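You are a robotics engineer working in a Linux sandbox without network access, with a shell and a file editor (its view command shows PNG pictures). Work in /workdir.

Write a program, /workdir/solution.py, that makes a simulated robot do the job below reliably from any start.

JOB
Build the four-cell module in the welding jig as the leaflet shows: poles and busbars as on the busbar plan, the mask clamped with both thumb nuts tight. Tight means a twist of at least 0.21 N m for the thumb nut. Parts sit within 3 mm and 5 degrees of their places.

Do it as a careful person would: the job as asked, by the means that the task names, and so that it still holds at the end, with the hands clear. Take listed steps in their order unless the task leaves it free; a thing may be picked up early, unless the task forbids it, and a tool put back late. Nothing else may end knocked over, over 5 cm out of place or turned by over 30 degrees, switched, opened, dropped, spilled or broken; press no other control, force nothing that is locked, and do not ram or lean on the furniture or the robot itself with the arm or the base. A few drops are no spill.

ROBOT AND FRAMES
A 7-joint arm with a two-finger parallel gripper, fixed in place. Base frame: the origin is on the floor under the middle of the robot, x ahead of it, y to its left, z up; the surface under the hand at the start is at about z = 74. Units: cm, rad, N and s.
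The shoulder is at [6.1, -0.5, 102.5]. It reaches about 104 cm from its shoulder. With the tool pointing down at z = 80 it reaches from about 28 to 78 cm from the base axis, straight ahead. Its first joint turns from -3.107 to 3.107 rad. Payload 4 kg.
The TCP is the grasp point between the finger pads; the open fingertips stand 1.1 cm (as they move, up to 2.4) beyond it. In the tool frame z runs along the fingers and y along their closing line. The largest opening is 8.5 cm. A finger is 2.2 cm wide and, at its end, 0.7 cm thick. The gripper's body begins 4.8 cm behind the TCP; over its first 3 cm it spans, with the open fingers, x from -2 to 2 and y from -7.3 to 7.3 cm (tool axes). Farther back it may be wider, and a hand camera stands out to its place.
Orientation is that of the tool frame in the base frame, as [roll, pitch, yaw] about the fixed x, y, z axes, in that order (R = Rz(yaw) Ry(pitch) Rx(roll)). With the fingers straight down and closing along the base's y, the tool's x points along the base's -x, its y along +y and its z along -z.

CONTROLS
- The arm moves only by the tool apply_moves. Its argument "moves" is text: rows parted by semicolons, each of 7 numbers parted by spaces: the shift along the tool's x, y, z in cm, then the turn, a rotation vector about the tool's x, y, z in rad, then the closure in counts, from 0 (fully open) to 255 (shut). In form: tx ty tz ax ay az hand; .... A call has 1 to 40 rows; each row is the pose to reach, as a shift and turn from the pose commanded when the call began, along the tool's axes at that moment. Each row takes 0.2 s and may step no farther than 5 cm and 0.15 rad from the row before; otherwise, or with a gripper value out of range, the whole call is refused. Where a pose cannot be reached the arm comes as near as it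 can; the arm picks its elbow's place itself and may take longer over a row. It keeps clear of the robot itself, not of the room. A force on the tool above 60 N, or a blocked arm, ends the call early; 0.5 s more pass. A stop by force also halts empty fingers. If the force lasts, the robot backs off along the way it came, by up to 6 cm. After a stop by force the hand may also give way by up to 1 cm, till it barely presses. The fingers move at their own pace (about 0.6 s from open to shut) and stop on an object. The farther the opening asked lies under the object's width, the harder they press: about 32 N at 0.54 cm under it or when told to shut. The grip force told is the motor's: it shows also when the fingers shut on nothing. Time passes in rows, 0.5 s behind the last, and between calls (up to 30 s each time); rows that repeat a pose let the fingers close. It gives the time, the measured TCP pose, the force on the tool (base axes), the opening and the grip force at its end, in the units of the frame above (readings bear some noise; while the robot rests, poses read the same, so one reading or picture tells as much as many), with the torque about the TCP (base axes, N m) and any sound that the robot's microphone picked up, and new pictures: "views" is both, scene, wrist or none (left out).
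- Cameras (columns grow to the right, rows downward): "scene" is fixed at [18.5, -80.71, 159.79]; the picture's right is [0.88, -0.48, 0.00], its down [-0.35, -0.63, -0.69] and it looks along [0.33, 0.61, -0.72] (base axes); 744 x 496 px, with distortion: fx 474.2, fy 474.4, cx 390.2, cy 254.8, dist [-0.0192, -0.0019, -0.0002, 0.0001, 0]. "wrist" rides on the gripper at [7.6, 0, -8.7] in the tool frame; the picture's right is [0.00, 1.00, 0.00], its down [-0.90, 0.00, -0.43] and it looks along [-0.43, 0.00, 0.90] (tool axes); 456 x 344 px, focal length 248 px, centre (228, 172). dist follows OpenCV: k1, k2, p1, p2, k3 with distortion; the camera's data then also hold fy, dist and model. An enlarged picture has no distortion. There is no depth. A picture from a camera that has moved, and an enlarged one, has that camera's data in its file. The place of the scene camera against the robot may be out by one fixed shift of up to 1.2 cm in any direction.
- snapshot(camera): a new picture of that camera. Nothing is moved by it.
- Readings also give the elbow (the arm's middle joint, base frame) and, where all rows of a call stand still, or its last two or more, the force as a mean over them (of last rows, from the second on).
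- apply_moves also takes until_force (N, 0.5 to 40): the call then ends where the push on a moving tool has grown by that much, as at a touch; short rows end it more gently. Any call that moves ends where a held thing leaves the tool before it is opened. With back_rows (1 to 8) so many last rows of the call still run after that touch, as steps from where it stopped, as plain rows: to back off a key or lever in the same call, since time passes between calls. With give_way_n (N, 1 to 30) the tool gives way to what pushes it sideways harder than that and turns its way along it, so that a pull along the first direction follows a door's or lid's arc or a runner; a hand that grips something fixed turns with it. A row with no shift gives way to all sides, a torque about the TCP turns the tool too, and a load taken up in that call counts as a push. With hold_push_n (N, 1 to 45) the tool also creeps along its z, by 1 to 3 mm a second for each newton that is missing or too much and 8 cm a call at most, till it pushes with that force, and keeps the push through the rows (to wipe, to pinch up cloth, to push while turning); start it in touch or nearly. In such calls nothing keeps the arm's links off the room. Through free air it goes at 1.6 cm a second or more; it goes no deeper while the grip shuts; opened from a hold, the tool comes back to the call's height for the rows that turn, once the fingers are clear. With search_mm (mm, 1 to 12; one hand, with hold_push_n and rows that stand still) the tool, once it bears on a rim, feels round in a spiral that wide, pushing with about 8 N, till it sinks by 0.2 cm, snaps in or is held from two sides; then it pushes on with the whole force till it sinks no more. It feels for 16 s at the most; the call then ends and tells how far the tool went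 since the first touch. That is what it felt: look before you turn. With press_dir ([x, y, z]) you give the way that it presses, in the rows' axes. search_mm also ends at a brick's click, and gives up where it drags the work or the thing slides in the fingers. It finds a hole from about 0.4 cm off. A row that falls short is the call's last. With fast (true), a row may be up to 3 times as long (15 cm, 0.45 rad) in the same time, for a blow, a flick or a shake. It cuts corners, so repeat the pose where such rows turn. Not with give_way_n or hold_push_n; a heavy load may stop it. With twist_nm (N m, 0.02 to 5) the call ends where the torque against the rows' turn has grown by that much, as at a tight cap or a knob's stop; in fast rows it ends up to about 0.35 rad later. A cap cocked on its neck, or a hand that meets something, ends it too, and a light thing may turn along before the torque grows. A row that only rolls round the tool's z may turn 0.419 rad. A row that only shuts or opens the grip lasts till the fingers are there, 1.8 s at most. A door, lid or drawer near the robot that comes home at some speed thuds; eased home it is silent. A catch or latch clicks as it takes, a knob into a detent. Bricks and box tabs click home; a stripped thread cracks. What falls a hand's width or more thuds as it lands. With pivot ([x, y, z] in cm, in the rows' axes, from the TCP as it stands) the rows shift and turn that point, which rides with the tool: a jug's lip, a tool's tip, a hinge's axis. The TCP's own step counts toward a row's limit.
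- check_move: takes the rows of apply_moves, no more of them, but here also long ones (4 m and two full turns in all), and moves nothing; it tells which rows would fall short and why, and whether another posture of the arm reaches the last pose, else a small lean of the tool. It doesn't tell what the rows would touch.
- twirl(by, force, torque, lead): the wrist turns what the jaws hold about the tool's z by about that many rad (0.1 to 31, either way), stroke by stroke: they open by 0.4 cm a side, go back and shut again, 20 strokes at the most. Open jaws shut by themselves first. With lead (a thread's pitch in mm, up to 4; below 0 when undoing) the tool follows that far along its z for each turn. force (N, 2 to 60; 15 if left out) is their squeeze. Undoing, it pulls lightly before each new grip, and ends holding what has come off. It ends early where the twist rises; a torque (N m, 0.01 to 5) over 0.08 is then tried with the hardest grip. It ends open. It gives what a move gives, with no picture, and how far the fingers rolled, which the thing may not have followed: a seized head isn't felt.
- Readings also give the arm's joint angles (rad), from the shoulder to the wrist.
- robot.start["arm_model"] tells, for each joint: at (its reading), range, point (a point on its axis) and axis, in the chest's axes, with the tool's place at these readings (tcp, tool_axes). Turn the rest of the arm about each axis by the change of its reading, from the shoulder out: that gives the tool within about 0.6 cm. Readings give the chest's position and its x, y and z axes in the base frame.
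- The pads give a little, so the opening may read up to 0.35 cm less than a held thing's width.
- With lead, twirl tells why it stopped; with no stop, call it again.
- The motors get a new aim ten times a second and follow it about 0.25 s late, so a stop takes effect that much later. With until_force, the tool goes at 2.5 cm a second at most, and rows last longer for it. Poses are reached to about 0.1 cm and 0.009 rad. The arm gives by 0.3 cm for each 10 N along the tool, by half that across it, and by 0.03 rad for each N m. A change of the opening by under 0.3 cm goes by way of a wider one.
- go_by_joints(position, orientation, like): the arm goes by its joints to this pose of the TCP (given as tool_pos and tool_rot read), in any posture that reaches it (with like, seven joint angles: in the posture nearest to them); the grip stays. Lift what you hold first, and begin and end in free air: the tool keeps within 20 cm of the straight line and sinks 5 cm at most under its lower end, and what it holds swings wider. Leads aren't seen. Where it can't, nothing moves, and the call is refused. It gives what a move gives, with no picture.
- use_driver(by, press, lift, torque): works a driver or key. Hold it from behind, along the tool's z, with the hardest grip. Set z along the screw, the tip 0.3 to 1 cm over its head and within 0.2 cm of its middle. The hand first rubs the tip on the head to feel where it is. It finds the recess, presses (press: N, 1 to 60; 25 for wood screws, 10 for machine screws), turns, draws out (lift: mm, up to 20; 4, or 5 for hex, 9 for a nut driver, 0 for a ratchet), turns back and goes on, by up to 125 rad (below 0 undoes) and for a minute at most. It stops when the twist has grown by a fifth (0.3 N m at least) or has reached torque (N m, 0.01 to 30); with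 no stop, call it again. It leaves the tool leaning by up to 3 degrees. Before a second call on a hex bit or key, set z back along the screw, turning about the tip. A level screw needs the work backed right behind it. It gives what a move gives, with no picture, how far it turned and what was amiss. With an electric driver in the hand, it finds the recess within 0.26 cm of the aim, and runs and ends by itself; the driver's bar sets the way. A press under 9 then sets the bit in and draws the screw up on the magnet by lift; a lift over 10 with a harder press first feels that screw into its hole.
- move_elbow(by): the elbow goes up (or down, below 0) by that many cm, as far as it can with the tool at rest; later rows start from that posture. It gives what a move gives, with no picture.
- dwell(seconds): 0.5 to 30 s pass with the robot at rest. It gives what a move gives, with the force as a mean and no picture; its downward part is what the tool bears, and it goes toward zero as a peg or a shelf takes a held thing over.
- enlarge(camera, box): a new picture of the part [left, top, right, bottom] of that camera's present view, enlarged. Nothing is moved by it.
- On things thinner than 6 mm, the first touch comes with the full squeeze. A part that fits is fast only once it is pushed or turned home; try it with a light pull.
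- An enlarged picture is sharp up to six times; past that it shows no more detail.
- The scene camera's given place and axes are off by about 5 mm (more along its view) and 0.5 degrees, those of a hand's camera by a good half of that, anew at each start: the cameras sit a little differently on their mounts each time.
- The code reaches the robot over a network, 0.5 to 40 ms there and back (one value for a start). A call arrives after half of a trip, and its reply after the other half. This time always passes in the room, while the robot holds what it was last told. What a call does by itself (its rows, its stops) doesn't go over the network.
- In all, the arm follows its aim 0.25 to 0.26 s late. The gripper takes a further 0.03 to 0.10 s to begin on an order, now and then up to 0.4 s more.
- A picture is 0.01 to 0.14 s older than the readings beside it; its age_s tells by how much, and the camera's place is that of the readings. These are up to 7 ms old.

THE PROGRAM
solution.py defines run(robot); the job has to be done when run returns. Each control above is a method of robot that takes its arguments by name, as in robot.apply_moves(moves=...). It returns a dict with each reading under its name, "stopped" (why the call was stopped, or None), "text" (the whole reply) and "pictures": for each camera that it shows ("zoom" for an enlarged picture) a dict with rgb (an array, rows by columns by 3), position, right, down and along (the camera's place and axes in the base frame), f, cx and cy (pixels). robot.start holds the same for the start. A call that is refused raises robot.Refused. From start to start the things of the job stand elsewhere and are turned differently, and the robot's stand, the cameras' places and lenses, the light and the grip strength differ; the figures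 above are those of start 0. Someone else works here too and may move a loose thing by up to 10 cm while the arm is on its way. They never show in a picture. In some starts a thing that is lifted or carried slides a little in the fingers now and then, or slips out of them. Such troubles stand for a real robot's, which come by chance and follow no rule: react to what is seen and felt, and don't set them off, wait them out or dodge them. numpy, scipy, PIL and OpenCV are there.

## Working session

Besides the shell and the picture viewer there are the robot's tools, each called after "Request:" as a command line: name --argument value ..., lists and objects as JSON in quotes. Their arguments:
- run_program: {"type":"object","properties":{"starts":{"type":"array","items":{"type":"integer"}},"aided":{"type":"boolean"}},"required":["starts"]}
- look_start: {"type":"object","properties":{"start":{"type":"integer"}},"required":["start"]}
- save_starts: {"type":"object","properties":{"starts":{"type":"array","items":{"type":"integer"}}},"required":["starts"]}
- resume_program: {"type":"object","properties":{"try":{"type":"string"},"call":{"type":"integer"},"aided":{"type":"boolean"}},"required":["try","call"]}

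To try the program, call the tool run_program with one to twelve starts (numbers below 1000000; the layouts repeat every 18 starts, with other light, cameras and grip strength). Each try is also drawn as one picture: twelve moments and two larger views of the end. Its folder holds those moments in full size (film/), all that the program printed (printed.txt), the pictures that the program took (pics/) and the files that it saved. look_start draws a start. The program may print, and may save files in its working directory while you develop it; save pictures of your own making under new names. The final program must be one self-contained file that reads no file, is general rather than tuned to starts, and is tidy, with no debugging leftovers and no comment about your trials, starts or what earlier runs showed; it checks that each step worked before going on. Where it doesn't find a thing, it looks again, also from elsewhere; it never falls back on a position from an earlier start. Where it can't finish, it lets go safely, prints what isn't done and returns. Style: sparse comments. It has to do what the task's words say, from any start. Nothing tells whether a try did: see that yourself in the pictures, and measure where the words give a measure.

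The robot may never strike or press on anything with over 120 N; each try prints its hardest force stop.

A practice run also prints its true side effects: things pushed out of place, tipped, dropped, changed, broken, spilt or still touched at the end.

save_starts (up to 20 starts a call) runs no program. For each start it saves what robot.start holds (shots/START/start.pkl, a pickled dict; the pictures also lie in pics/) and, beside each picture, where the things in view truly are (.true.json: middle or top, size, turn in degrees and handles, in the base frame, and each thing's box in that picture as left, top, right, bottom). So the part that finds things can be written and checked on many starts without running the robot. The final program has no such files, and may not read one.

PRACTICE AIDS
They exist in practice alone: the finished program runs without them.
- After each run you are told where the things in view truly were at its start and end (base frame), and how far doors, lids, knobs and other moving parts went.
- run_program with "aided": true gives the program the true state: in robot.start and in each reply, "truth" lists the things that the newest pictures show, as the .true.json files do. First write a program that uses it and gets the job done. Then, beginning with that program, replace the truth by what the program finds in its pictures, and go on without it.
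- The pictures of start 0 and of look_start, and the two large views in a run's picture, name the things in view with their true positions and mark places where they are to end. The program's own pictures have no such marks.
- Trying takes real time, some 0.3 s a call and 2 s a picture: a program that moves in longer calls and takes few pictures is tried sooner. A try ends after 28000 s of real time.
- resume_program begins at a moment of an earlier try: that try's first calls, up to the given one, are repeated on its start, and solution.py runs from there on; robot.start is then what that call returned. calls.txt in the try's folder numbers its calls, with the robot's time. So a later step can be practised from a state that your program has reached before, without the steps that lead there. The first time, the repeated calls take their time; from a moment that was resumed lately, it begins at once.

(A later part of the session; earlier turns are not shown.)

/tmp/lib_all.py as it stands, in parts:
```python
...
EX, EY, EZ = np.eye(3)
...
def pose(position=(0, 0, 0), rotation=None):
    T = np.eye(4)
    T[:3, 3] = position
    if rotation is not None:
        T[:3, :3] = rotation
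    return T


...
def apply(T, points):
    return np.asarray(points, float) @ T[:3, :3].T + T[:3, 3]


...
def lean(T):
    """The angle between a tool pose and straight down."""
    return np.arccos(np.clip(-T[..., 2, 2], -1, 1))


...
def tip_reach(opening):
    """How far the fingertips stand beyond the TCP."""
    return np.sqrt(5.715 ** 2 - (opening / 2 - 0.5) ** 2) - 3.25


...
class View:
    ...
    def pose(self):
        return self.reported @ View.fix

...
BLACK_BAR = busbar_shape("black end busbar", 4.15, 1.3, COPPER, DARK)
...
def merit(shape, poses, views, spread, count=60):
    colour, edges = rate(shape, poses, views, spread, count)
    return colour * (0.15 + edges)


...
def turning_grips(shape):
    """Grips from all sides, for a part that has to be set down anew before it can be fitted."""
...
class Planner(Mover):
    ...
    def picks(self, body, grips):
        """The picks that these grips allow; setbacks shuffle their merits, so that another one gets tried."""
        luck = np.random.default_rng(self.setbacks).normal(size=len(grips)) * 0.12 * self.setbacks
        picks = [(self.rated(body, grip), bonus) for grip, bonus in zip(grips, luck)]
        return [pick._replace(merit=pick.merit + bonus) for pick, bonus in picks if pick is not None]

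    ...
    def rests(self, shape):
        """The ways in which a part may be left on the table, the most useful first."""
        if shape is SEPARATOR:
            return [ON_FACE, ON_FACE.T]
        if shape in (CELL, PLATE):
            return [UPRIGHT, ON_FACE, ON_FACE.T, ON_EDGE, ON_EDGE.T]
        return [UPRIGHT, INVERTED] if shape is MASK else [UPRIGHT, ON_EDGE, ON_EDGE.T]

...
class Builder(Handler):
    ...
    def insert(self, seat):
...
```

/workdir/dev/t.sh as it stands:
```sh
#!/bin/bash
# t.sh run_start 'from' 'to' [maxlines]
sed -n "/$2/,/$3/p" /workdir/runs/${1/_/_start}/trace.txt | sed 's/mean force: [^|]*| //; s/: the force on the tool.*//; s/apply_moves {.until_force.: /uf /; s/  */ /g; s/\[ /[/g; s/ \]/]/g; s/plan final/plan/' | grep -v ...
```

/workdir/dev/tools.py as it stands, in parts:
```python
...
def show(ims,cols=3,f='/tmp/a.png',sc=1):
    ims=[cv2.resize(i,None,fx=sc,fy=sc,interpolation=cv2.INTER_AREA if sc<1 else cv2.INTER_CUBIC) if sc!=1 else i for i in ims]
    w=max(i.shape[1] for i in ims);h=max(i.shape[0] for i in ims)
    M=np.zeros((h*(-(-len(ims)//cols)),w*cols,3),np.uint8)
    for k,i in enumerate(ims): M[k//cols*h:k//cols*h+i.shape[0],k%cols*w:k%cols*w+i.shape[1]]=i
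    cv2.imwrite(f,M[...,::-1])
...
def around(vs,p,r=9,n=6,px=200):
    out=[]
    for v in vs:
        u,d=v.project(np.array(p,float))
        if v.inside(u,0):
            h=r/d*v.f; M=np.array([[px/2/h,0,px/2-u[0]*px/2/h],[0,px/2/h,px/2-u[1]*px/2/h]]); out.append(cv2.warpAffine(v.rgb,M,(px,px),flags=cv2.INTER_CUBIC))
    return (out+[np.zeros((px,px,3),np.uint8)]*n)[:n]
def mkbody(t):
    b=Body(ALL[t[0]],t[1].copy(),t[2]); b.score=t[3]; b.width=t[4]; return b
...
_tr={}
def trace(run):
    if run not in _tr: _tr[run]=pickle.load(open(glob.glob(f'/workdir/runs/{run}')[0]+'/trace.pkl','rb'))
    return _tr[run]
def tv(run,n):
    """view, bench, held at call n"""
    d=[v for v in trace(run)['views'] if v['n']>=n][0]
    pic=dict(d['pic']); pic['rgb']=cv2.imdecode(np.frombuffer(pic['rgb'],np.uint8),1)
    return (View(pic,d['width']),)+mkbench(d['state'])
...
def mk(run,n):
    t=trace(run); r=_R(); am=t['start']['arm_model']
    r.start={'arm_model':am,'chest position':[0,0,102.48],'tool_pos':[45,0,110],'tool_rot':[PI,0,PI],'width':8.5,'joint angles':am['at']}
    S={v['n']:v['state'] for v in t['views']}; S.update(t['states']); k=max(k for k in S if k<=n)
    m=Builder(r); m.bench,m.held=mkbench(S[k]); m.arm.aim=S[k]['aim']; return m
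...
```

View /tmp/a.png

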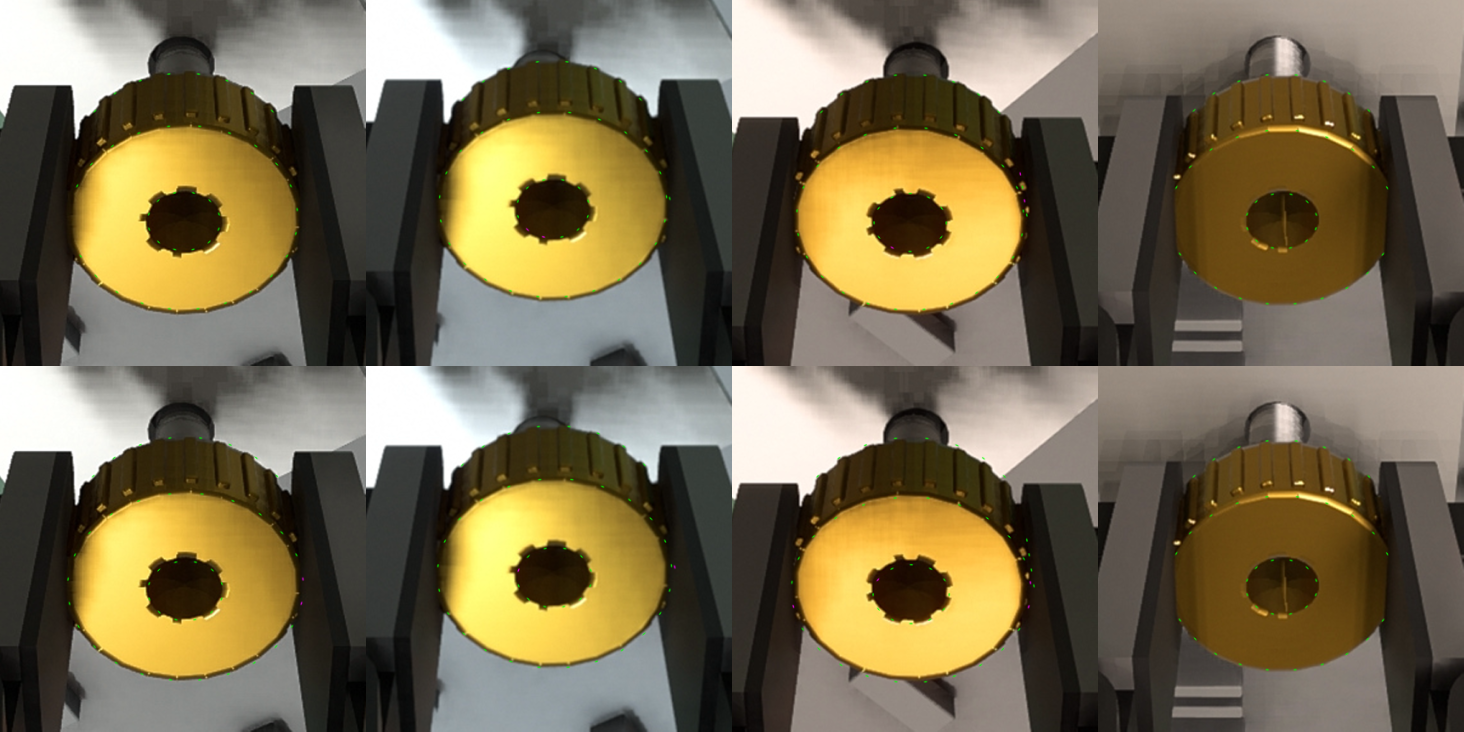

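```bash
cd /workdir/dev; export OMP_NUM_THREADS=1; cat > /tmp/q15.py <<'E'
import sys,time,re,glob; sys.path.insert(0,'/workdir/dev')
import collections
tot=collections.Counter(); sl=collections.Counter()
for f in sorted(glob.glob('/workdir/runs/0[12][0-9]_*/trace.txt')):
    if f.split('/')[3][:3] not in('018','020','021','025'): continue
    plan=None; t0=None; ns=0; L=open(f).read().split('\n')
    for i,l in enumerate(L):
        if 'plan final' in l: plan=re.sub(r'.*plan final | merit.*','',l)
        g=re.match(r'\s*(\S+) #(\d+)\s+take ([a-z ]+)',l)
        if g: name=g[3]; t0=None
        g=re.match(r'\s*(\S+) #(\d+)\s+(hover|set_down)',l)
        if g and t0 is None: t0=float(g[1]); tot[name,plan[:5]]+=1
        if 'TROUBLE' in l and 'slipped' in l:
            sl[name,plan[:5]]+=1
            m=re.search(r'(\[[^\]]*\]) F.*row (\d+)',L[i-1])
            print(f.split('/')[3][:12],l.split()[1],name,plan,'dt %.1f'%(float(l.split()[0])-(t0 or 0)),m and m[1],m and m[2])
for k in sorted(tot): print(k,sl[k],'/',tot[k])
E
python3 /tmp/q15.py
```

```text
018_start42 #245 cell True open 7.6/5.4 run 5.6 lean 0.02/0.00 spin 1.07 dt 5.0 [ 51.31  11.02 102.51] 23
018_start42 #326 cell False open 7.6/5.4 run 3.8 lean 0.01/0.00 spin 0.16 dt 1.8 [50.28 41.74 92.73] 7
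020_start55 #68 end plate True open 8.4/6.2 run 5.6 lean 0.00/0.00 spin 0.17 dt 3.1 [ 62.47  23.13 102.34] 13
020_start55 #119 end plate False open 8.4/6.2 run 4.1 lean 0.20/0.20 spin 1.28 dt 304.0 [54.22 42.82 78.96] 6
020_start55 #301 cell True open 7.6/5.4 run 5.6 lean 0.00/0.00 spin -0.91 dt 2.2 [ 43.17  22.47 102.77] 9
020_start59 #69 end plate True open 8.4/6.2 run 5.6 lean 0.01/0.00 spin -0.80 dt 1.9 [ 58.84  37.3  100.87] 7
020_start59 #344 cell True open 7.6/5.4 run 5.6 lean 0.00/0.00 spin -2.02 dt 3.5 [ 54.04  21.61 102.58] 15
020_start59 #468 link busbar True open 4.0/1.8 run 2.2 lean 0.00/0.00 spin -0.90 dt 3.2 [ 56.81 -13.56  95.75] 13
020_start60 #362 cell True open 7.6/5.4 run 5.6 lean 0.00/0.00 spin 1.09 dt 2.2 [ 45.36  39.76 102.54] 9
020_start60 #388 cell False open 4.9/2.7 run 5.6 lean 0.20/0.20 spin -0.44 dt 1.9 [36.04 40.99 95.97] 7
020_start64 #255 cell True open 7.6/5.4 run 5.6 lean 0.00/0.00 spin 1.14 dt 2.1 [ 47.43  43.31 102.77] 8
021_start73 #630 mask False open 7.6/5.4 run 5.7 lean 0.65/0.65 spin 1.27 dt 3.7 [ 54.62 -10.28  96.46] 16
025_start72 #301 cell True open 7.6/5.4 run 5.6 lean 0.00/0.00 spin -2.70 dt 2.7 [ 57.27  34.22 102.64] 12
025_start77 #648 thumb nut True open 4.9/2.7 run 2.6 lean 0.00/0.00 spin 0.08 dt 2.0 [ 39.79 -57.    94.78] 8
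025_start81 #594 red end busbar True open 4.0/1.8 run 2.2 lean 0.00/0.00 spin -0.92 dt 2.0 [ 44.92 -26.97  95.56] 8
025_start81 #868 thumb nut False open 4.9/2.7 run 3.3 lean 0.59/0.98 spin 1.27 dt 1369.4 None None
025_start81 #896 thumb nut False open 4.9/2.7 run 3.3 lean 0.59/0.98 spin 0.94 dt 6.1 [68.59 -6.92 86.57] 28
025_start86 #603 black end busbar True open 4.0/1.8 run 2.2 lean 0.00/0.00 spin -0.72 dt 2.9 [ 37.44 -26.76  95.5 ] 12
025_start87 #760 thumb nut False open 3.7/2.7 run 3.0 lean 0.56/0.56 spin -0.71 dt 1.8 [ 73.67 -49.04  89.93] 7
025_start87 #789 thumb nut False open 4.9/2.7 run 2.5 lean 0.57/0.39 spin -2.03 dt 5.0 [ 72.14 -19.33  96.2 ] 22
025_start87 #817 thumb nut False open 4.9/2.7 run 2.5 lean 0.59/0.98 spin -1.46 dt 6.4 [ 71.19 -19.76  95.75] 30
025_start87 #865 thumb nut False open 4.9/2.7 run 3.7 lean 0.21/0.33 spin -0.84 dt 3.9 [71.92 -5.98 96.29] 17
025_start91 #68 end plate True open 8.4/6.2 run 5.6 lean 0.01/0.00 spin 0.17 dt 2.6 [ 61.25  28.27 102.47] 11
025_start91 #127 end plate True open 8.4/6.2 run 5.4 lean 0.20/0.20 spin -0.33 dt 2.6 [ 72.89   5.25 102.52] 11
025_start91 #155 end plate False open 8.5/6.4 run 4.0 lean 0.23/0.23 spin 1.44 dt 7.8 [55.95 32.65 96.11] 37
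('black end busbar', 'False') 0 / 5
('black end busbar', 'True ') 1 / 30
('cell', 'False') 2 / 34
('cell', 'True ') 6 / 141
('cover', 'True ') 0 / 33
('end plate', 'False') 2 / 12
('end plate', 'True ') 4 / 79
('link busbar', 'False') 0 / 18
('link busbar', 'True ') 1 / 98
('mask', 'False') 1 / 9
('mask', 'True ') 0 / 33
('red end busbar', 'False') 0 / 4
('red end busbar', 'True ') 1 / 36
('separator', 'False') 0 / 1
('separator', 'True ') 0 / 107
('thumb nut', 'False') 6 / 18
('thumb nut', 'True ') 1 / 51
```

```bash
cd /workdir/dev; export OMP_NUM_THREADS=1; cat > /tmp/q16.py <<'E'
import sys,time,re,glob,os; sys.path.insert(0,'/workdir/dev')
from tools import *
for f in sorted(glob.glob('/workdir/runs/0[12][0-9]_*/trace.pkl')):
    run=f.split('/')[3]
    if run[:3] not in('018','020','025'): continue
    L=open(f.replace('pkl','txt')).read().split('\n'); name=None
    for i,l in enumerate(L):
        if 'plan final' in l: plan=re.sub(r'.*plan final | merit.*','',l)
        g=re.match(r'\s*(\S+) #(\d+)\s+take ([a-z ]+)',l)
        if g: name=g[3]
        g=re.match(r'\s*(\S+) #(\d+)\s+(set_down)',l)
        if g and name=='thumb nut':
            S=trace(run)['states'].get(int(g[2]))
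            if not S or not S['held']: continue
            h=mkbody(S['held']); c=apply(h.T,1.14*EZ)
            nx=' '.join(x for x in L[i+1:i+3])
            m=re.search(r'hold (\[[^\]]*\]) pitch (\S+).* w (\S+) F \[',L[i+1])
            print(run,g[2],'up %.2f'%(S['aim']@h.T)[2,2],'axis',h.T[:3,2].round(2),'head',(c-[0,0,tip_reach(h.width)]).round(2),'g',(-S['aim'][2,:3]).round(2),'SLIP' if 'slipped' in nx else (h.T[:3,3].round(2),m and m.groups()))
    import tools; tools._tr.clear()
E
python3 /tmp/q16.py; W=150 ./t.sh 025_81 '#834' 'clamp' 70 | grep -v "take\|recover"
```

```text
018_start36 504 up 1.00 axis [ 0.2   0.   -0.98] head [ 0.   0.  -0.7] g [-0.2   0.    0.98] (array([-0.22, -0.  ,  2.82]), None)
018_start38 571 up 1.00 axis [-0.2   0.   -0.98] head [-0.   0.  -0.7] g [ 0.21 -0.    0.98] (array([0.22, 0.  , 2.82]), ('[ 0.22 -0.01  2.83]', '-12.1', '2.6'))
018_start45 501 up 1.00 axis [ 0.38  0.   -0.92] head [-0.  -0.  -0.2] g [-0.38  0.    0.92] (array([-0.44, -0.  ,  3.25]), ('[-0.6   0.    3.22]', '23.4', '2.75'))
020_start58 576 up 1.00 axis [ 0.2   0.   -0.98] head [ 0.   0.  -0.7] g [-0.2   0.    0.98] (array([-0.22,  0.  ,  2.82]), ('[-0.26  0.01  2.81]', '11.1', '2.76'))
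020_start61 510 up 0.64 axis [ 0.71  0.   -0.71] head [-0.   0.  -0.2] g [ 0.08 -0.13  0.99] (array([-0.81,  0.  ,  3.  ]), ('[-0.79  0.    3.  ]', '46.7', '2.61'))
020_start71 668 up 1.00 axis [ 0.2  -0.   -0.98] head [-0.  -0.  -0.7] g [-0.19  0.    0.98] (array([-0.22,  0.  ,  2.82]), ('[-0.25 -0.01  2.84]', '11.1', '2.78'))
025_start100 830 up 1.00 axis [ 0.2   0.   -0.98] head [ 0.   0.  -0.7] g [-0.19  0.    0.98] (array([-0.22, -0.  ,  2.82]), ('[-0.24  0.01  2.8 ]', '12.6', '2.81'))
025_start72 642 up -1.00 axis [ 0.56 -0.    0.83] head [-0.  -0.   0.1] g [0.56 0.   0.83] (array([-0.63,  0.  ,  1.55]), ('[-0.61 -0.02  1.56]', '145.9', '2.77'))
025_start72 659 up -0.00 axis [ 0.71  0.   -0.71] head [ 0.   0.  -0.2] g [ 0.71 -0.    0.71] (array([-0.81,  0.  ,  3.  ]), ('[-0.8  -0.    3.01]', '44.6', '2.6'))
025_start74 525 up 1.00 axis [-0.2  -0.   -0.98] head [-0.  -0.  -0.7] g [ 0.19 -0.    0.98] (array([0.22, 0.  , 2.82]), ('[ 0.13 -0.    2.83]', '-11.4', '2.72'))
025_start81 801 up 1.00 axis [ 0.38  0.   -0.92] head [-0.   0.  -0.2] g [-0.38  0.    0.92] (array([-0.44,  0.  ,  3.25]), ('[-0.38 -0.01  3.24]', '23.9', '2.74'))
025_start81 895 up 0.00 axis [ 0.83  0.   -0.56] head [ 0.   0.  -0.7] g [0.55 0.   0.83] SLIP
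025_start87 603 up 1.00 axis [-0.2  -0.   -0.98] head [ 0.  -0.  -0.7] g [ 0.19 -0.    0.98] (array([ 0.22, -0.  ,  2.82]), ('[ 0.33 -0.    2.86]', '-11.9', '2.61'))
025_start87 759 up -0.00 axis [0.98 0.   0.2 ] head [0.  0.  0.1] g [-0.17  0.5   0.85] SLIP
025_start87 788 up 0.58 axis [ 0.38  0.   -0.92] head [-0.   0.  -0.2] g [0.53 0.12 0.84] SLIP
025_start87 816 up -1.00 axis [ 0.56 -0.    0.83] head [0.  0.  0.1] g [ 0.56 -0.    0.83] SLIP
025_start87 864 up -0.00 axis [ 0.98 -0.    0.2 ] head [ 0.  -0.  -0.7] g [-0.19 -0.07  0.98] SLIP
025_start89 608 up 1.00 axis [ 0.2  -0.   -0.98] head [-0.   0.  -0.7] g [-0.19  0.    0.98] (array([-0.22,  0.  ,  2.82]), ('[-0.37 -0.01  2.76]', '11.7', '2.77'))
1298.3 #834 TROUBLE nut_gap the thumb nut is not seen on its stud
1298.3 #834 look_again 
1316.4 #851 confirm thumb nut True [57.17 -14.89 91.11] r[-24.6 178.3 0.] 0.52
1316.4 #851 STEP 17 thumb nut [0.29, 0.314, 0.857, 1.913, -0.431, 0.77, -1.731]
1316.4 #851 plan False open 4.9/2.7 run 3.0 lean 0.79/0.82 spin 0.93 merit 1.62 to [41.5 -13.66 75.36] r[90. 0. 0.]
1316.4 #851 plan cpu 5
1316.4 #851 plan False open 4.9/2.7 run 3.0 lean 0.79/0.82 spin 0.93 merit 1.62 to [41.5 -13.66 75.36] r[90. 0. 0.]
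1316.4 #851 plan cpu 5
1335.9 #854 confirm thumb nut True [57.37 -14.98 89.03] r[2.1 -15.5 -148.3] 0.49
1335.9 #854 plan True open 4.9/2.7 run 2.6 lean 0.20/0.00 spin 1.65 merit 1.99 to [56.04 -16.82 88.64] r[0. -0. -179.9]
1341.2 #858 confirm thumb nut True [57.09 -14.4 91.65] r[-24.6 178.3 -0.] 0.55
1341.2 #858 confirm thumb nut True [57.1 -14.76 91.32] r[-24.6 178.3 -0.] 0.52
1341.2 #858 STEP 17 thumb nut [-0.112, 0.531, 0.101, 1.513, 0.131, 0.99, 1.724]
1341.2 #858 plan False open 4.9/2.7 run 3.3 lean 0.59/0.98 spin 1.27 merit 2.25 to [68.5 -7.66 75.36] r[90. 0. 0.]
1341.2 #858 plan cpu 5
1341.2 #858 plan False open 4.9/2.7 run 3.3 lean 0.59/0.98 spin 1.27 merit 2.25 to [68.5 -7.66 75.36] r[90. 0. 0.]
1341.2 #858 plan cpu 5
1354.3 #861 confirm thumb nut True [57.13 -14.7 91.33] r[-24.6 178.3 -0.] 0.58
1354.3 #861 plan False open 4.9/2.7 run 3.3 lean 0.59/0.98 spin 1.27 merit 2.25 to [68.5 -7.66 75.36] r[90. 0. 0.]
1354.3 #861 plan cpu 5
1363.8 #865 confirm thumb nut True [57.1 -14.68 91.26] r[24.6 -178.3 0.] 0.50
1363.8 #865 confirm thumb nut True [57.19 -14.86 91.19] r[24.6 -178.3 0.] 0.55
1369.4 #868 look_again 
1387.4 #885 seek thumb nut 1 1255 tumbled ['[56.57 -15.88 90.05] r[-88.2 21. -21.] 0.76'] cpu 1
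1387.4 #885 STEP 17 thumb nut [0.45, 0.387, 1.052, 1.892, -0.559, 0.833, -1.618]
1387.4 #885 plan False open 4.9/2.7 run 3.3 lean 0.59/0.98 spin 0.93 merit 2.28 to [68.5 -8.5 73.99] r[0. 0. 180.]
1387.4 #885 plan False open 4.9/2.7 run 3.3 lean 0.59/0.98 spin 0.93 merit 2.28 to [68.5 -8.5 73.99] r[0. 0. 180.]
1401.6 #888 confirm thumb nut True [56.56 -15.94 90.04] r[-88.3 20.6 -20.6] 0.75
1401.6 #888 plan False open 4.9/2.7 run 3.3 lean 0.59/0.98 spin 0.94 merit 2.25 to [68.5 -8.5 73.99] r[0. 0. 180.]
1408.3 #892 confirm thumb nut True [56.59 -15.85 90.09] r[-88.3 20.3 -20.3] 0.75
1408.3 #892 confirm thumb nut True [56.58 -15.92 90.05] r[-88.4 20.1 -20.1] 0.78
1413.7 #895 set_down 
1419.8 #896 apply_moves {} [68.59 -6.92 86.57] F [-0.5 -0.2 -3.4] w 0.0 joints allow a turn about the tool's z of: [1.745, -5.236] | heard: thud | sto
1419.8 #896 TROUBLE set_down the thumb nut slipped out of the fingers
1419.8 #896 look_again 
1441.0 #913 seek thumb nut 1 1262 ['[65.9 -8.76 73.99] r[0. 0. -84.8] 0.63'] cpu 1
1441.0 #913 STEP 17 thumb nut [-0.101, 0.672, 0.007, 1.124, 0.002, 1.244, 2.171]
1441.0 #913 plan True open 4.9/2.7 run 2.6 lean 0.00/0.00 spin -0.55 merit 3.12 to [56.04 -16.82 88.64] r[-0. -0. 0.1]
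1441.0 #913 plan True open 4.9/2.7 run 2.6 lean 0.00/0.00 spin -0.55 merit 3.12 to [56.04 -16.82 88.64] r[-0. -0. 0.1]
1449.8 #916 confirm thumb nut True [65.88 -8.73 73.99] r[0. -0. -84.8] 0.74
1449.8 #916 plan True open 4.9/2.7 run 2.6 lean 0.00/0.00 spin -0.55 merit 3.12 to [56.04 -16.82 88.64] r[-0. -0. 0.1]
1455.9 #920 confirm thumb nut True [65.84 -8.7 73.99] r[-0. 0. -84.8] 0.80
1455.9 #920 confirm thumb nut True [65.85 -8.7 73.99] r[-0. 0. -84.8] 0.80
1461.3 #923 hover 
1466.9 #926 hold [0.01 0. 2.73] pitch -2.4 0.71 jig [0.05 -10.74 17.47] up [-1.73 -1.71] yaw -0.2 w 2.6 F [0.4 -1.2 0.3]
1466.9 #926 insert 
1469.3 #929 hold [0. 0. 2.73] pitch -2.4 0.72 jig [0.04 -10.89 15.35] up [-0.11 -0.] yaw -0.2 w 2.6 F [0.4 0.4 -0.5]
1471.2 #932 hold [0.01 0. 2.73] pitch -2.6 0.72 jig [0.04 -10.89 15.34] up [-0.23 -0.14] yaw -0.2 w 2.6 F [0. 0.3 0.5]
1475.1 #935 uf 5.0} [56.13 -16.64 92.28] F [0.7 0.6 -0.9] w 2.6 stopped in row 2
1475.1 #935 lowered to -0.04
1476.5 #936 left at [0. -10.67 14.36] r[-0. 0.1 0.3]
1476.5 #936 run_down thumb nut[56.04 -16.73 89.55] r[-0. 0.1 0.3] 
1477.5 #938 nut gap 0.90 score 0.82 tool [0.09 0.18 3.64]
1477.5 #938 reach_for thumb nut[56.04 -16.82 89.54] r[0. 0. 0.]
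1543.6 #939 twirl {'by': 15.7, 'force': 15, 'torque': 0.07, 'lead': 1.25} [56.12 -16.79 91.88] F [0.4 1.1 -1.3] w 3.88 fingers rolled: 13.963 | stroke
1544.6 #941 nut gap 0.62 score 0.81 tool [0.08 0.03 3.24]
1544.6 #941 reach_for thumb nut[56.04 -16.82 89.26] r[0. 0. 0.]
1617.8 #942 twirl {'by': 15.7, 'force': 15, 'torque': 0.07, 'lead': 1.25} [56.06 -16.82 91.61] F [0.5 -0.8 0.6] w 3.97 fingers rolled: 12.566 | stroke
1618.9 #944 nut gap 0.34 score 0.83 tool [0.02 -0. 2.98]
1618.9 #944 clamp
```

```bash
cd /workdir/dev; export OMP_NUM_THREADS=1; cat > /tmp/q17.py <<'E'
import sys,time,re,glob,os; sys.path.insert(0,'/workdir/dev')
from tools import *
m=mk('025_start86',637); b=[b for b in m.bench.loose if b.shape is BLACK_BAR][0]; print(b.T)
P=m.picks(b,turning_grips(b.shape)); print(len(P))
for p in P[::2]: print(p.grip.width,apply(p.grip.T,tip_reach(p.grip.width)*EZ),p.grip.T[:3,2],'%.2f'%p.merit,[round(float(lean(pose(rotation=r)@p.grip.T)),2) for r in m.rests(b.shape)])
ns=[v['n'] for v in trace('025_start86')['views'] if 620<v['n']<=637]
show(around([tv('025_start86',n)[0] for n in ns[1::2]],b.middle,6,4,300),4)
E
python3 /tmp/q17.py
```

```text
Traceback (most recent call last):
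  File "/tmp/q17.py", line 3, in <module>
    m=mk('025_start86',637); b=[b for b in m.bench.loose if b.shape is BLACK_BAR][0]; print(b.T)
                               ~~~~~~~~~~~~~~~~~~~~~~~~~~~~~~~~~~~~~~~~~~~~~~~~~~^^^
IndexError: list index out of range
```

View /tmp/a.png

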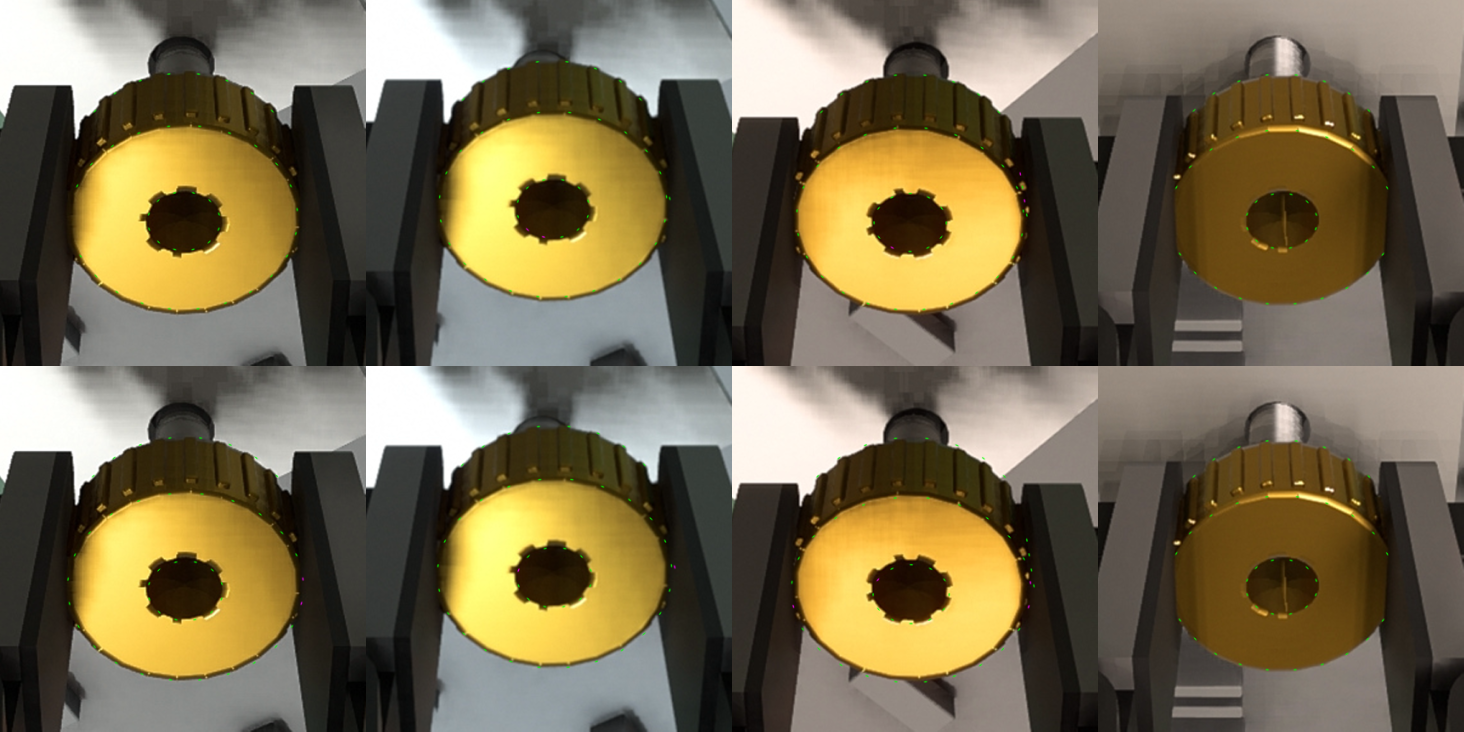

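```bash
cd /workdir/dev; ls -la; wc -l [a-x]_*.py; cat a_base.py b_arm.py
```

```text
total 15720
drwxr-xr-x 3 agent agent     4096 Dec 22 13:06 .
drwxr-xr-x 8 agent agent     4096 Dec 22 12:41 ..
-rw-r--r-- 1 agent agent     2638 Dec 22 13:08 a_base.py
-rw-r--r-- 1 agent agent     8021 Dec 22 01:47 b_arm.py
-rw-r--r-- 1 agent agent    16784 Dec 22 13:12 c_vision.py
-rw-r--r-- 1 agent agent    10602 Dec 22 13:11 d_shapes.py
-rw-r--r-- 1 agent agent 15702737 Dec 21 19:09 data1.pkl
-rw-r--r-- 1 agent agent    21055 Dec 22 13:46 e_find.py
-rw-r--r-- 1 agent agent      148 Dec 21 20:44 ed.py
-rw-r--r-- 1 agent agent     1886 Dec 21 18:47 explib.py
-rw-r--r-- 1 agent agent     6327 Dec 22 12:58 f_bench.py
-rw-r--r-- 1 agent agent     1188 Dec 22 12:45 fake.py
-rw-r--r-- 1 agent agent     1536 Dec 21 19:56 find_all.py
-rw-r--r-- 1 agent agent      278 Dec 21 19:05 fix0.pkl
-rw-r--r-- 1 agent agent    11266 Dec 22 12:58 g_move.py
-rw-r--r-- 1 agent agent    14947 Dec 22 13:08 h_plan.py
-rw-r--r-- 1 agent agent     9943 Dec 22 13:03 i_handle.py
-rw-r--r-- 1 agent agent    16303 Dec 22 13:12 j_job.py
-rwxr-xr-x 1 agent agent      123 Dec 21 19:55 make.sh
-rw-r--r-- 1 agent agent      537 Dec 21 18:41 mont.py
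drwxr-xr-x 9 agent agent     4096 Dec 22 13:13 old
-rw-r--r-- 1 agent agent     1149 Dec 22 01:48 plan_all.py
-rw-r--r-- 1 agent agent     1077 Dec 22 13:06 reg.py
-rw-r--r-- 1 agent agent     1968 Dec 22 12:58 resume.py
-rwxr-xr-x 1 agent agent      357 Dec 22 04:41 t.sh
-rw-r--r-- 1 agent agent     7291 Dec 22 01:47 tools.py
-rw-r--r-- 1 agent agent    40928 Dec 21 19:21 truth.pkl
-rw-r--r-- 1 agent agent      960 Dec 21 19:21 truth.py
-rw-r--r-- 1 agent agent      375 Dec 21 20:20 v.py
-rw-r--r-- 1 agent agent     4234 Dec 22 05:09 world0.pkl
-rw-r--r-- 1 agent agent     4072 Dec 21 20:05 world1.pkl
-rw-r--r-- 1 agent agent     4202 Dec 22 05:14 world10.pkl
-rw-r--r-- 1 agent agent     4266 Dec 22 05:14 world11.pkl
-rw-r--r-- 1 agent agent     4218 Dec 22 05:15 world12.pkl
-rw-r--r-- 1 agent agent     4234 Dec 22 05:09 world13.pkl
-rw-r--r-- 1 agent agent     4234 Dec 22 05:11 world14.pkl
-rw-r--r-- 1 agent agent     4104 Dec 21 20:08 world15.pkl
-rw-r--r-- 1 agent agent     4266 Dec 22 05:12 world16.pkl
-rw-r--r-- 1 agent agent     4266 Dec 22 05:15 world17.pkl
-rw-r--r-- 1 agent agent     4088 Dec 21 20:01 world2.pkl
-rw-r--r-- 1 agent agent     4250 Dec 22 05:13 world3.pkl
-rw-r--r-- 1 agent agent     4282 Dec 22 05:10 world4.pkl
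-rw-r--r-- 1 agent agent     4035 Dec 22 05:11 world5.pkl
-rw-r--r-- 1 agent agent     4266 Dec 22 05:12 world6.pkl
-rw-r--r-- 1 agent agent     4040 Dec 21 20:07 world7.pkl
-rw-r--r-- 1 agent agent     4056 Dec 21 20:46 world8.pkl
-rw-r--r-- 1 agent agent     4056 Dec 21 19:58 world9.pkl
-rw-r--r-- 1 agent agent     2918 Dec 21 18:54 x_data.py
-rw-r--r-- 1 agent agent     1497 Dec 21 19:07 x_data2.py
-rw-r--r-- 1 agent agent      800 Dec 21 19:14 x_data3.py
-rw-r--r-- 1 agent agent     6890 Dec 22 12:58 x_dev.py
   111 a_base.py
   166 b_arm.py
   343 c_vision.py
   238 d_shapes.py
   386 e_find.py
   127 f_bench.py
   216 g_move.py
   256 h_plan.py
   198 i_handle.py
   345 j_job.py
    47 x_data.py
    21 x_data2.py
    12 x_data3.py
   117 x_dev.py
  2583 total
"""Builds the four-cell module in the welding jig. Units: cm, rad, N."""
import collections
import copy
import functools
import itertools

import cv2
import numpy as np
from scipy.spatial.transform import Rotation

PI = np.pi
EX, EY, EZ = np.eye(3)


class Trouble(Exception):
    """A step did not work out; `place` is where things may have changed."""

    def __init__(self, message, place=None):
        super().__init__(message)
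        self.place = place


# ---------------------------------------------------------------- geometry

def unit(v):
    v = np.asarray(v, float)
    return v / np.maximum(np.linalg.norm(v, axis=-1, keepdims=True), 1e-12)


def wrap(angle):
    return (angle + PI) % (2 * PI) - PI


def rot(vector):
    return cv2.Rodrigues(np.asarray(vector, float))[0]


def rotvec(matrix):
    return Rotation.from_matrix(matrix).as_rotvec()


def pose(position=(0, 0, 0), rotation=None):
    T = np.eye(4)
    T[:3, 3] = position
    if rotation is not None:
        T[:3, :3] = rotation
    return T


def inv(T):
    return pose(-T[:3, :3].T @ T[:3, 3], T[:3, :3].T)


def apply(T, points):
    return np.asarray(points, float) @ T[:3, :3].T + T[:3, 3]


def shifted(T, shift):
    return pose(T[:3, 3] + shift, T[:3, :3])


def turned(T, vector, about):
    R = rot(vector)
    return pose(about + R @ (T[:3, 3] - about), R @ T[:3, :3])


def gap(A, B):
    """Distance and angle between two poses."""
    cosine = (np.trace(A[:3, :3].T @ B[:3, :3]) - 1) / 2
    return np.linalg.norm(A[:3, 3] - B[:3, 3]), np.arccos(np.clip(cosine, -1, 1))


def blend(A, B, share):
    R = rot(share * rotvec(B[:3, :3] @ A[:3, :3].T)) @ A[:3, :3]
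    return pose(A[:3, 3] + share * (B[:3, 3] - A[:3, 3]), R)


def dense(path, step=1.0):
    """The poses of a path with others between them."""
    poses = [path[0]]
    for A, B in zip(path, path[1:]):
        distance, angle = gap(A, B)
        count = int(max(distance, angle * 12) / step) + 1
        poses += [blend(A, B, (i + 1) / count) for i in range(count)]
    return np.array(poses)


def backed(T, distance):
    return shifted(T, -distance * T[:3, 2])


def lean(T):
    """The angle between a tool pose and straight down."""
    return np.arccos(np.clip(-T[..., 2, 2], -1, 1))


def axes(z, y):
    z = unit(z)
    y = unit(y - np.dot(y, z) * z)
    return np.column_stack([np.cross(y, z), y, z])


def heading(angle):
    return np.array([np.cos(angle), np.sin(angle), 0.0])


def aligning(a, b):
    """The smallest turn that takes direction a to direction b."""
    axis = np.cross(a, b)
    return unit(axis) * np.arctan2(np.linalg.norm(axis), np.dot(a, b))


# ---------------------------------------------------------------- the arm

MAX_OPENING = 8.5
CAMERA_MOUNT = pose([7.64, 0, -8.64], axes([-0.4305, 0, 0.9026], np.array([-0.9026, 0, -0.4305])))


def closure(opening):
    return int(round(np.interp(opening, [0, 0.81, 1.87, 3.53, 5.23, 6.85, 8.51], [255, 230, 200, 150, 100, 50, 0])))


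def tip_reach(opening):
    """How far the fingertips stand beyond the TCP."""
    return np.sqrt(5.715 ** 2 - (opening / 2 - 0.5) ** 2) - 3.25


class Arm:
    """Moves to poses given in the base frame and keeps track of the commanded pose."""

    def __init__(self, robot):
        self.robot = robot
        self.reply = robot.start
        self.aim = self.measured()
        self.grip, self.trail = closure(self.width), []
        model = robot.start["arm_model"]
        points = np.array(model["point"])
        self.shoulder = np.array(robot.start["chest position"]) + points[1] * [1, 0, 1]
        self.upper = np.linalg.norm(points[3] - points[1])
        self.fore = np.linalg.norm(points[5] - points[3])
        self.hand = np.linalg.norm(np.array(model["tcp"]) - points[5])

    @property
    def width(self):
        return self.reply["width"]

    @property
    def force(self):
        return np.array(self.reply["ft_force"])

    def measured(self):
        return pose(self.reply["tool_pos"], Rotation.from_euler("xyz", self.reply["tool_rot"]).as_matrix())

    def forearm(self, position, z):
        """Shoulder-to-wrist distance and the forearm's direction, with the elbow up."""
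        span = position - self.hand * z - self.shoulder
        length = np.linalg.norm(span)
        along = span / length
        up = unit(EZ - along[2] * along)
        cosine = np.clip((self.fore ** 2 + length ** 2 - self.upper ** 2) / (2 * self.fore * length), -1, 1)
        return length, along * cosine - up * np.sqrt(1 - cosine ** 2)

    def spin(self, T):
        """About the last joint's angle at this pose."""
        z = T[:3, 2]
        hinge = unit(np.cross(z, self.forearm(T[:3, 3], z)[1]))
        return -np.arctan2(np.cross(hinge, T[:3, 1]) @ z, hinge @ T[:3, 1])

    def with_spin(self, position, z, spin):
        hinge = unit(np.cross(z, self.forearm(position, z)[1]))
        return pose(position, axes(z, rot(-spin * z) @ hinge))

    def reaches(self, T, margin=0.0):
        position, z = T[:3, 3], T[:3, 2]
        length, forearm = self.forearm(position, z)
        bend = np.arccos(np.clip(forearm @ z, -1, 1))
        wrist = (position - self.hand * z - self.shoulder) * [1, 1, 0]
        camera = apply(T, CAMERA_MOUNT[:3, 3])
        return bool(25.5 + margin < length < self.upper + self.fore - 0.7 - margin and 0.4 + 0.07 * margin < bend < 1.95
                    and np.linalg.norm(wrist) > 15 + 1.5 * margin
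                    and unit(np.cross(z, forearm)) @ unit(np.cross(wrist, EZ)) > 0.12 * margin
                    and min(np.linalg.norm((p - self.shoulder)[:2]) for p in (position, camera)) > 17)

    def allows(self, T, margin=0.0):
        return self.reaches(T, margin) and abs(self.spin(T)) < 2.85

    def outward(self, position):
        return unit((position - self.shoulder) * [1, 1, 0])

    def present_spin(self):
        joint = self.reply["joint angles"][6]
        return joint + wrap(self.spin(self.aim) - joint)

    def twisted(self):
        """Whether the shoulder or the wrist has swung over to its other side, where the joints soon run out."""
        _, shoulder, upper, _, fore, wrist, _ = self.reply["joint angles"]
        return abs(upper) > (0.8 if shoulder < 0 else 2.0) or abs(fore) > 2.0 or wrist < 0

    def untwist(self, position):
        """Goes by the joints to the usual posture: elbow up, tool straight down."""
        out = self.outward(position)
        angles = Rotation.from_matrix(self.with_spin(position, -EZ, 0)[:3, :3]).as_euler("xyz")
        self.call("go_by_joints", position=position.tolist(), orientation=angles.tolist(),
                  like=[float(np.arctan2(out[1], out[0])), 0.25, 0, 1.4, 0, 1.5, 0])
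        self.aim = self.measured()

    def call(self, control, **arguments):
        try:
            self.reply = getattr(self.robot, control)(**arguments)
        except self.robot.Refused as refusal:
            raise Trouble("a call was refused (%s)" % refusal)
        return self.reply

    def send(self, poses, grips=None, **options):
        """One call of rows. Returns whether it ran to its end."""
        start, rows = self.aim, []
        for T, grip in zip(poses, grips or [self.grip] * len(poses)):
            step = inv(start) @ T
            rows.append("%.4f %.4f %.4f %.5f %.5f %.5f %d" % (*step[:3, 3], *rotvec(step[:3, :3]), grip))
            self.grip = grip
        self.call("apply_moves", moves="; ".join(rows), **options)
        fine = not self.reply["stopped"] and "out of reach" not in self.reply["text"]
        if fine and gap(self.measured(), poses[-1])[0] > 0.4:
            self.rest(1.0)
        now = self.measured()
        distance, angle = gap(now, poses[-1])
        if not fine or distance > 1.0 or angle > 0.06:
            self.aim = now
            self.trail = [start] + poses[:int(np.argmin([gap(now, T)[0] for T in poses]))]
            return False
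        self.aim = poses[-1] if np.linalg.norm(self.force) > 5 else blend(poses[-1], now, 0.15)
        return True

    def follow(self, path, speed=3.5, **options):
        """Runs along a dense list of poses, easing in and out; speed is in cm a row."""
        poses = [self.aim] + list(path)
        lengths = [max(d / speed, a / min(0.135, speed * 0.06), 1e-6)
                   for d, a in (gap(A, B) for A, B in zip(poses, poses[1:]))]
        marks = np.r_[0, np.cumsum(lengths)]
        count = int(np.ceil(marks[-1] + (2 if speed > 1 and marks[-1] > 0.3 else 0)))
        pace = np.minimum(np.minimum(np.arange(1, count + 1), np.arange(count, 0, -1)) / 3, 1)
        if speed <= 1:
            pace[:] = 1
        rows = []
        for mark in np.cumsum(pace) / pace.sum() * marks[-1]:
            i = min(np.searchsorted(marks, mark, side="right"), len(lengths)) - 1
            rows.append(blend(poses[i], poses[i + 1], (mark - marks[i]) / lengths[i]))
        return all(self.send(rows[i:i + 40], **options) for i in range(0, len(rows), 40))

    def arc(self, A, B, spin_a, spin_b, bow=(0, 0)):
        """Poses from A to B round the shoulder, the last joint turning evenly; bow bends them outward and up."""
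        a, b = A[:3, 3] - self.shoulder, B[:3, 3] - self.shoulder
        ends = np.array([[np.hypot(v[0], v[1]), np.arctan2(v[1], v[0]), v[2]] for v in (a, b)])
        za, zb = (rot(-end[1] * EZ) @ T[:3, 2] for end, T in zip(ends, (A, B)))
        count = int(max(np.linalg.norm(a - b) / 3, abs(spin_a - spin_b) / 0.15, np.linalg.norm(za - zb) / 0.1)) + 1
        path = []
        for share in np.arange(1, count + 1) / count:
            bend = np.sin(PI * share) ** 0.7 * np.array([bow[0], 0, bow[1]])
            radius, angle, height = ends[0] + share * (ends[1] - ends[0]) + bend
            z = rot(angle * EZ) @ unit(za + share * (zb - za))
            path.append(self.with_spin(self.shoulder + radius * heading(angle) + height * EZ, z,
                                       spin_a + share * (spin_b - spin_a)))
        return path

    def set_opening(self, opening):
        self.send([self.aim] * 3, [closure(opening)] * 3)

    def twirl(self, angle, torque, pitch):
        """Turns what is between the fingers along its thread. Returns how far, and whether the torque was met."""
        reply = self.call("twirl", by=float(angle), force=15, torque=torque, lead=float(np.copysign(10 * pitch, angle)))
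        self.aim, self.grip = self.measured(), closure(self.width)
        return abs(reply["fingers rolled"]), "torque asked" in (reply["stopped"] or "")

    def rest(self, seconds=0.5):
        """Stands still; returns the mean force on the tool."""
        return np.array(self.call("dwell", seconds=seconds)["mean force"])
```

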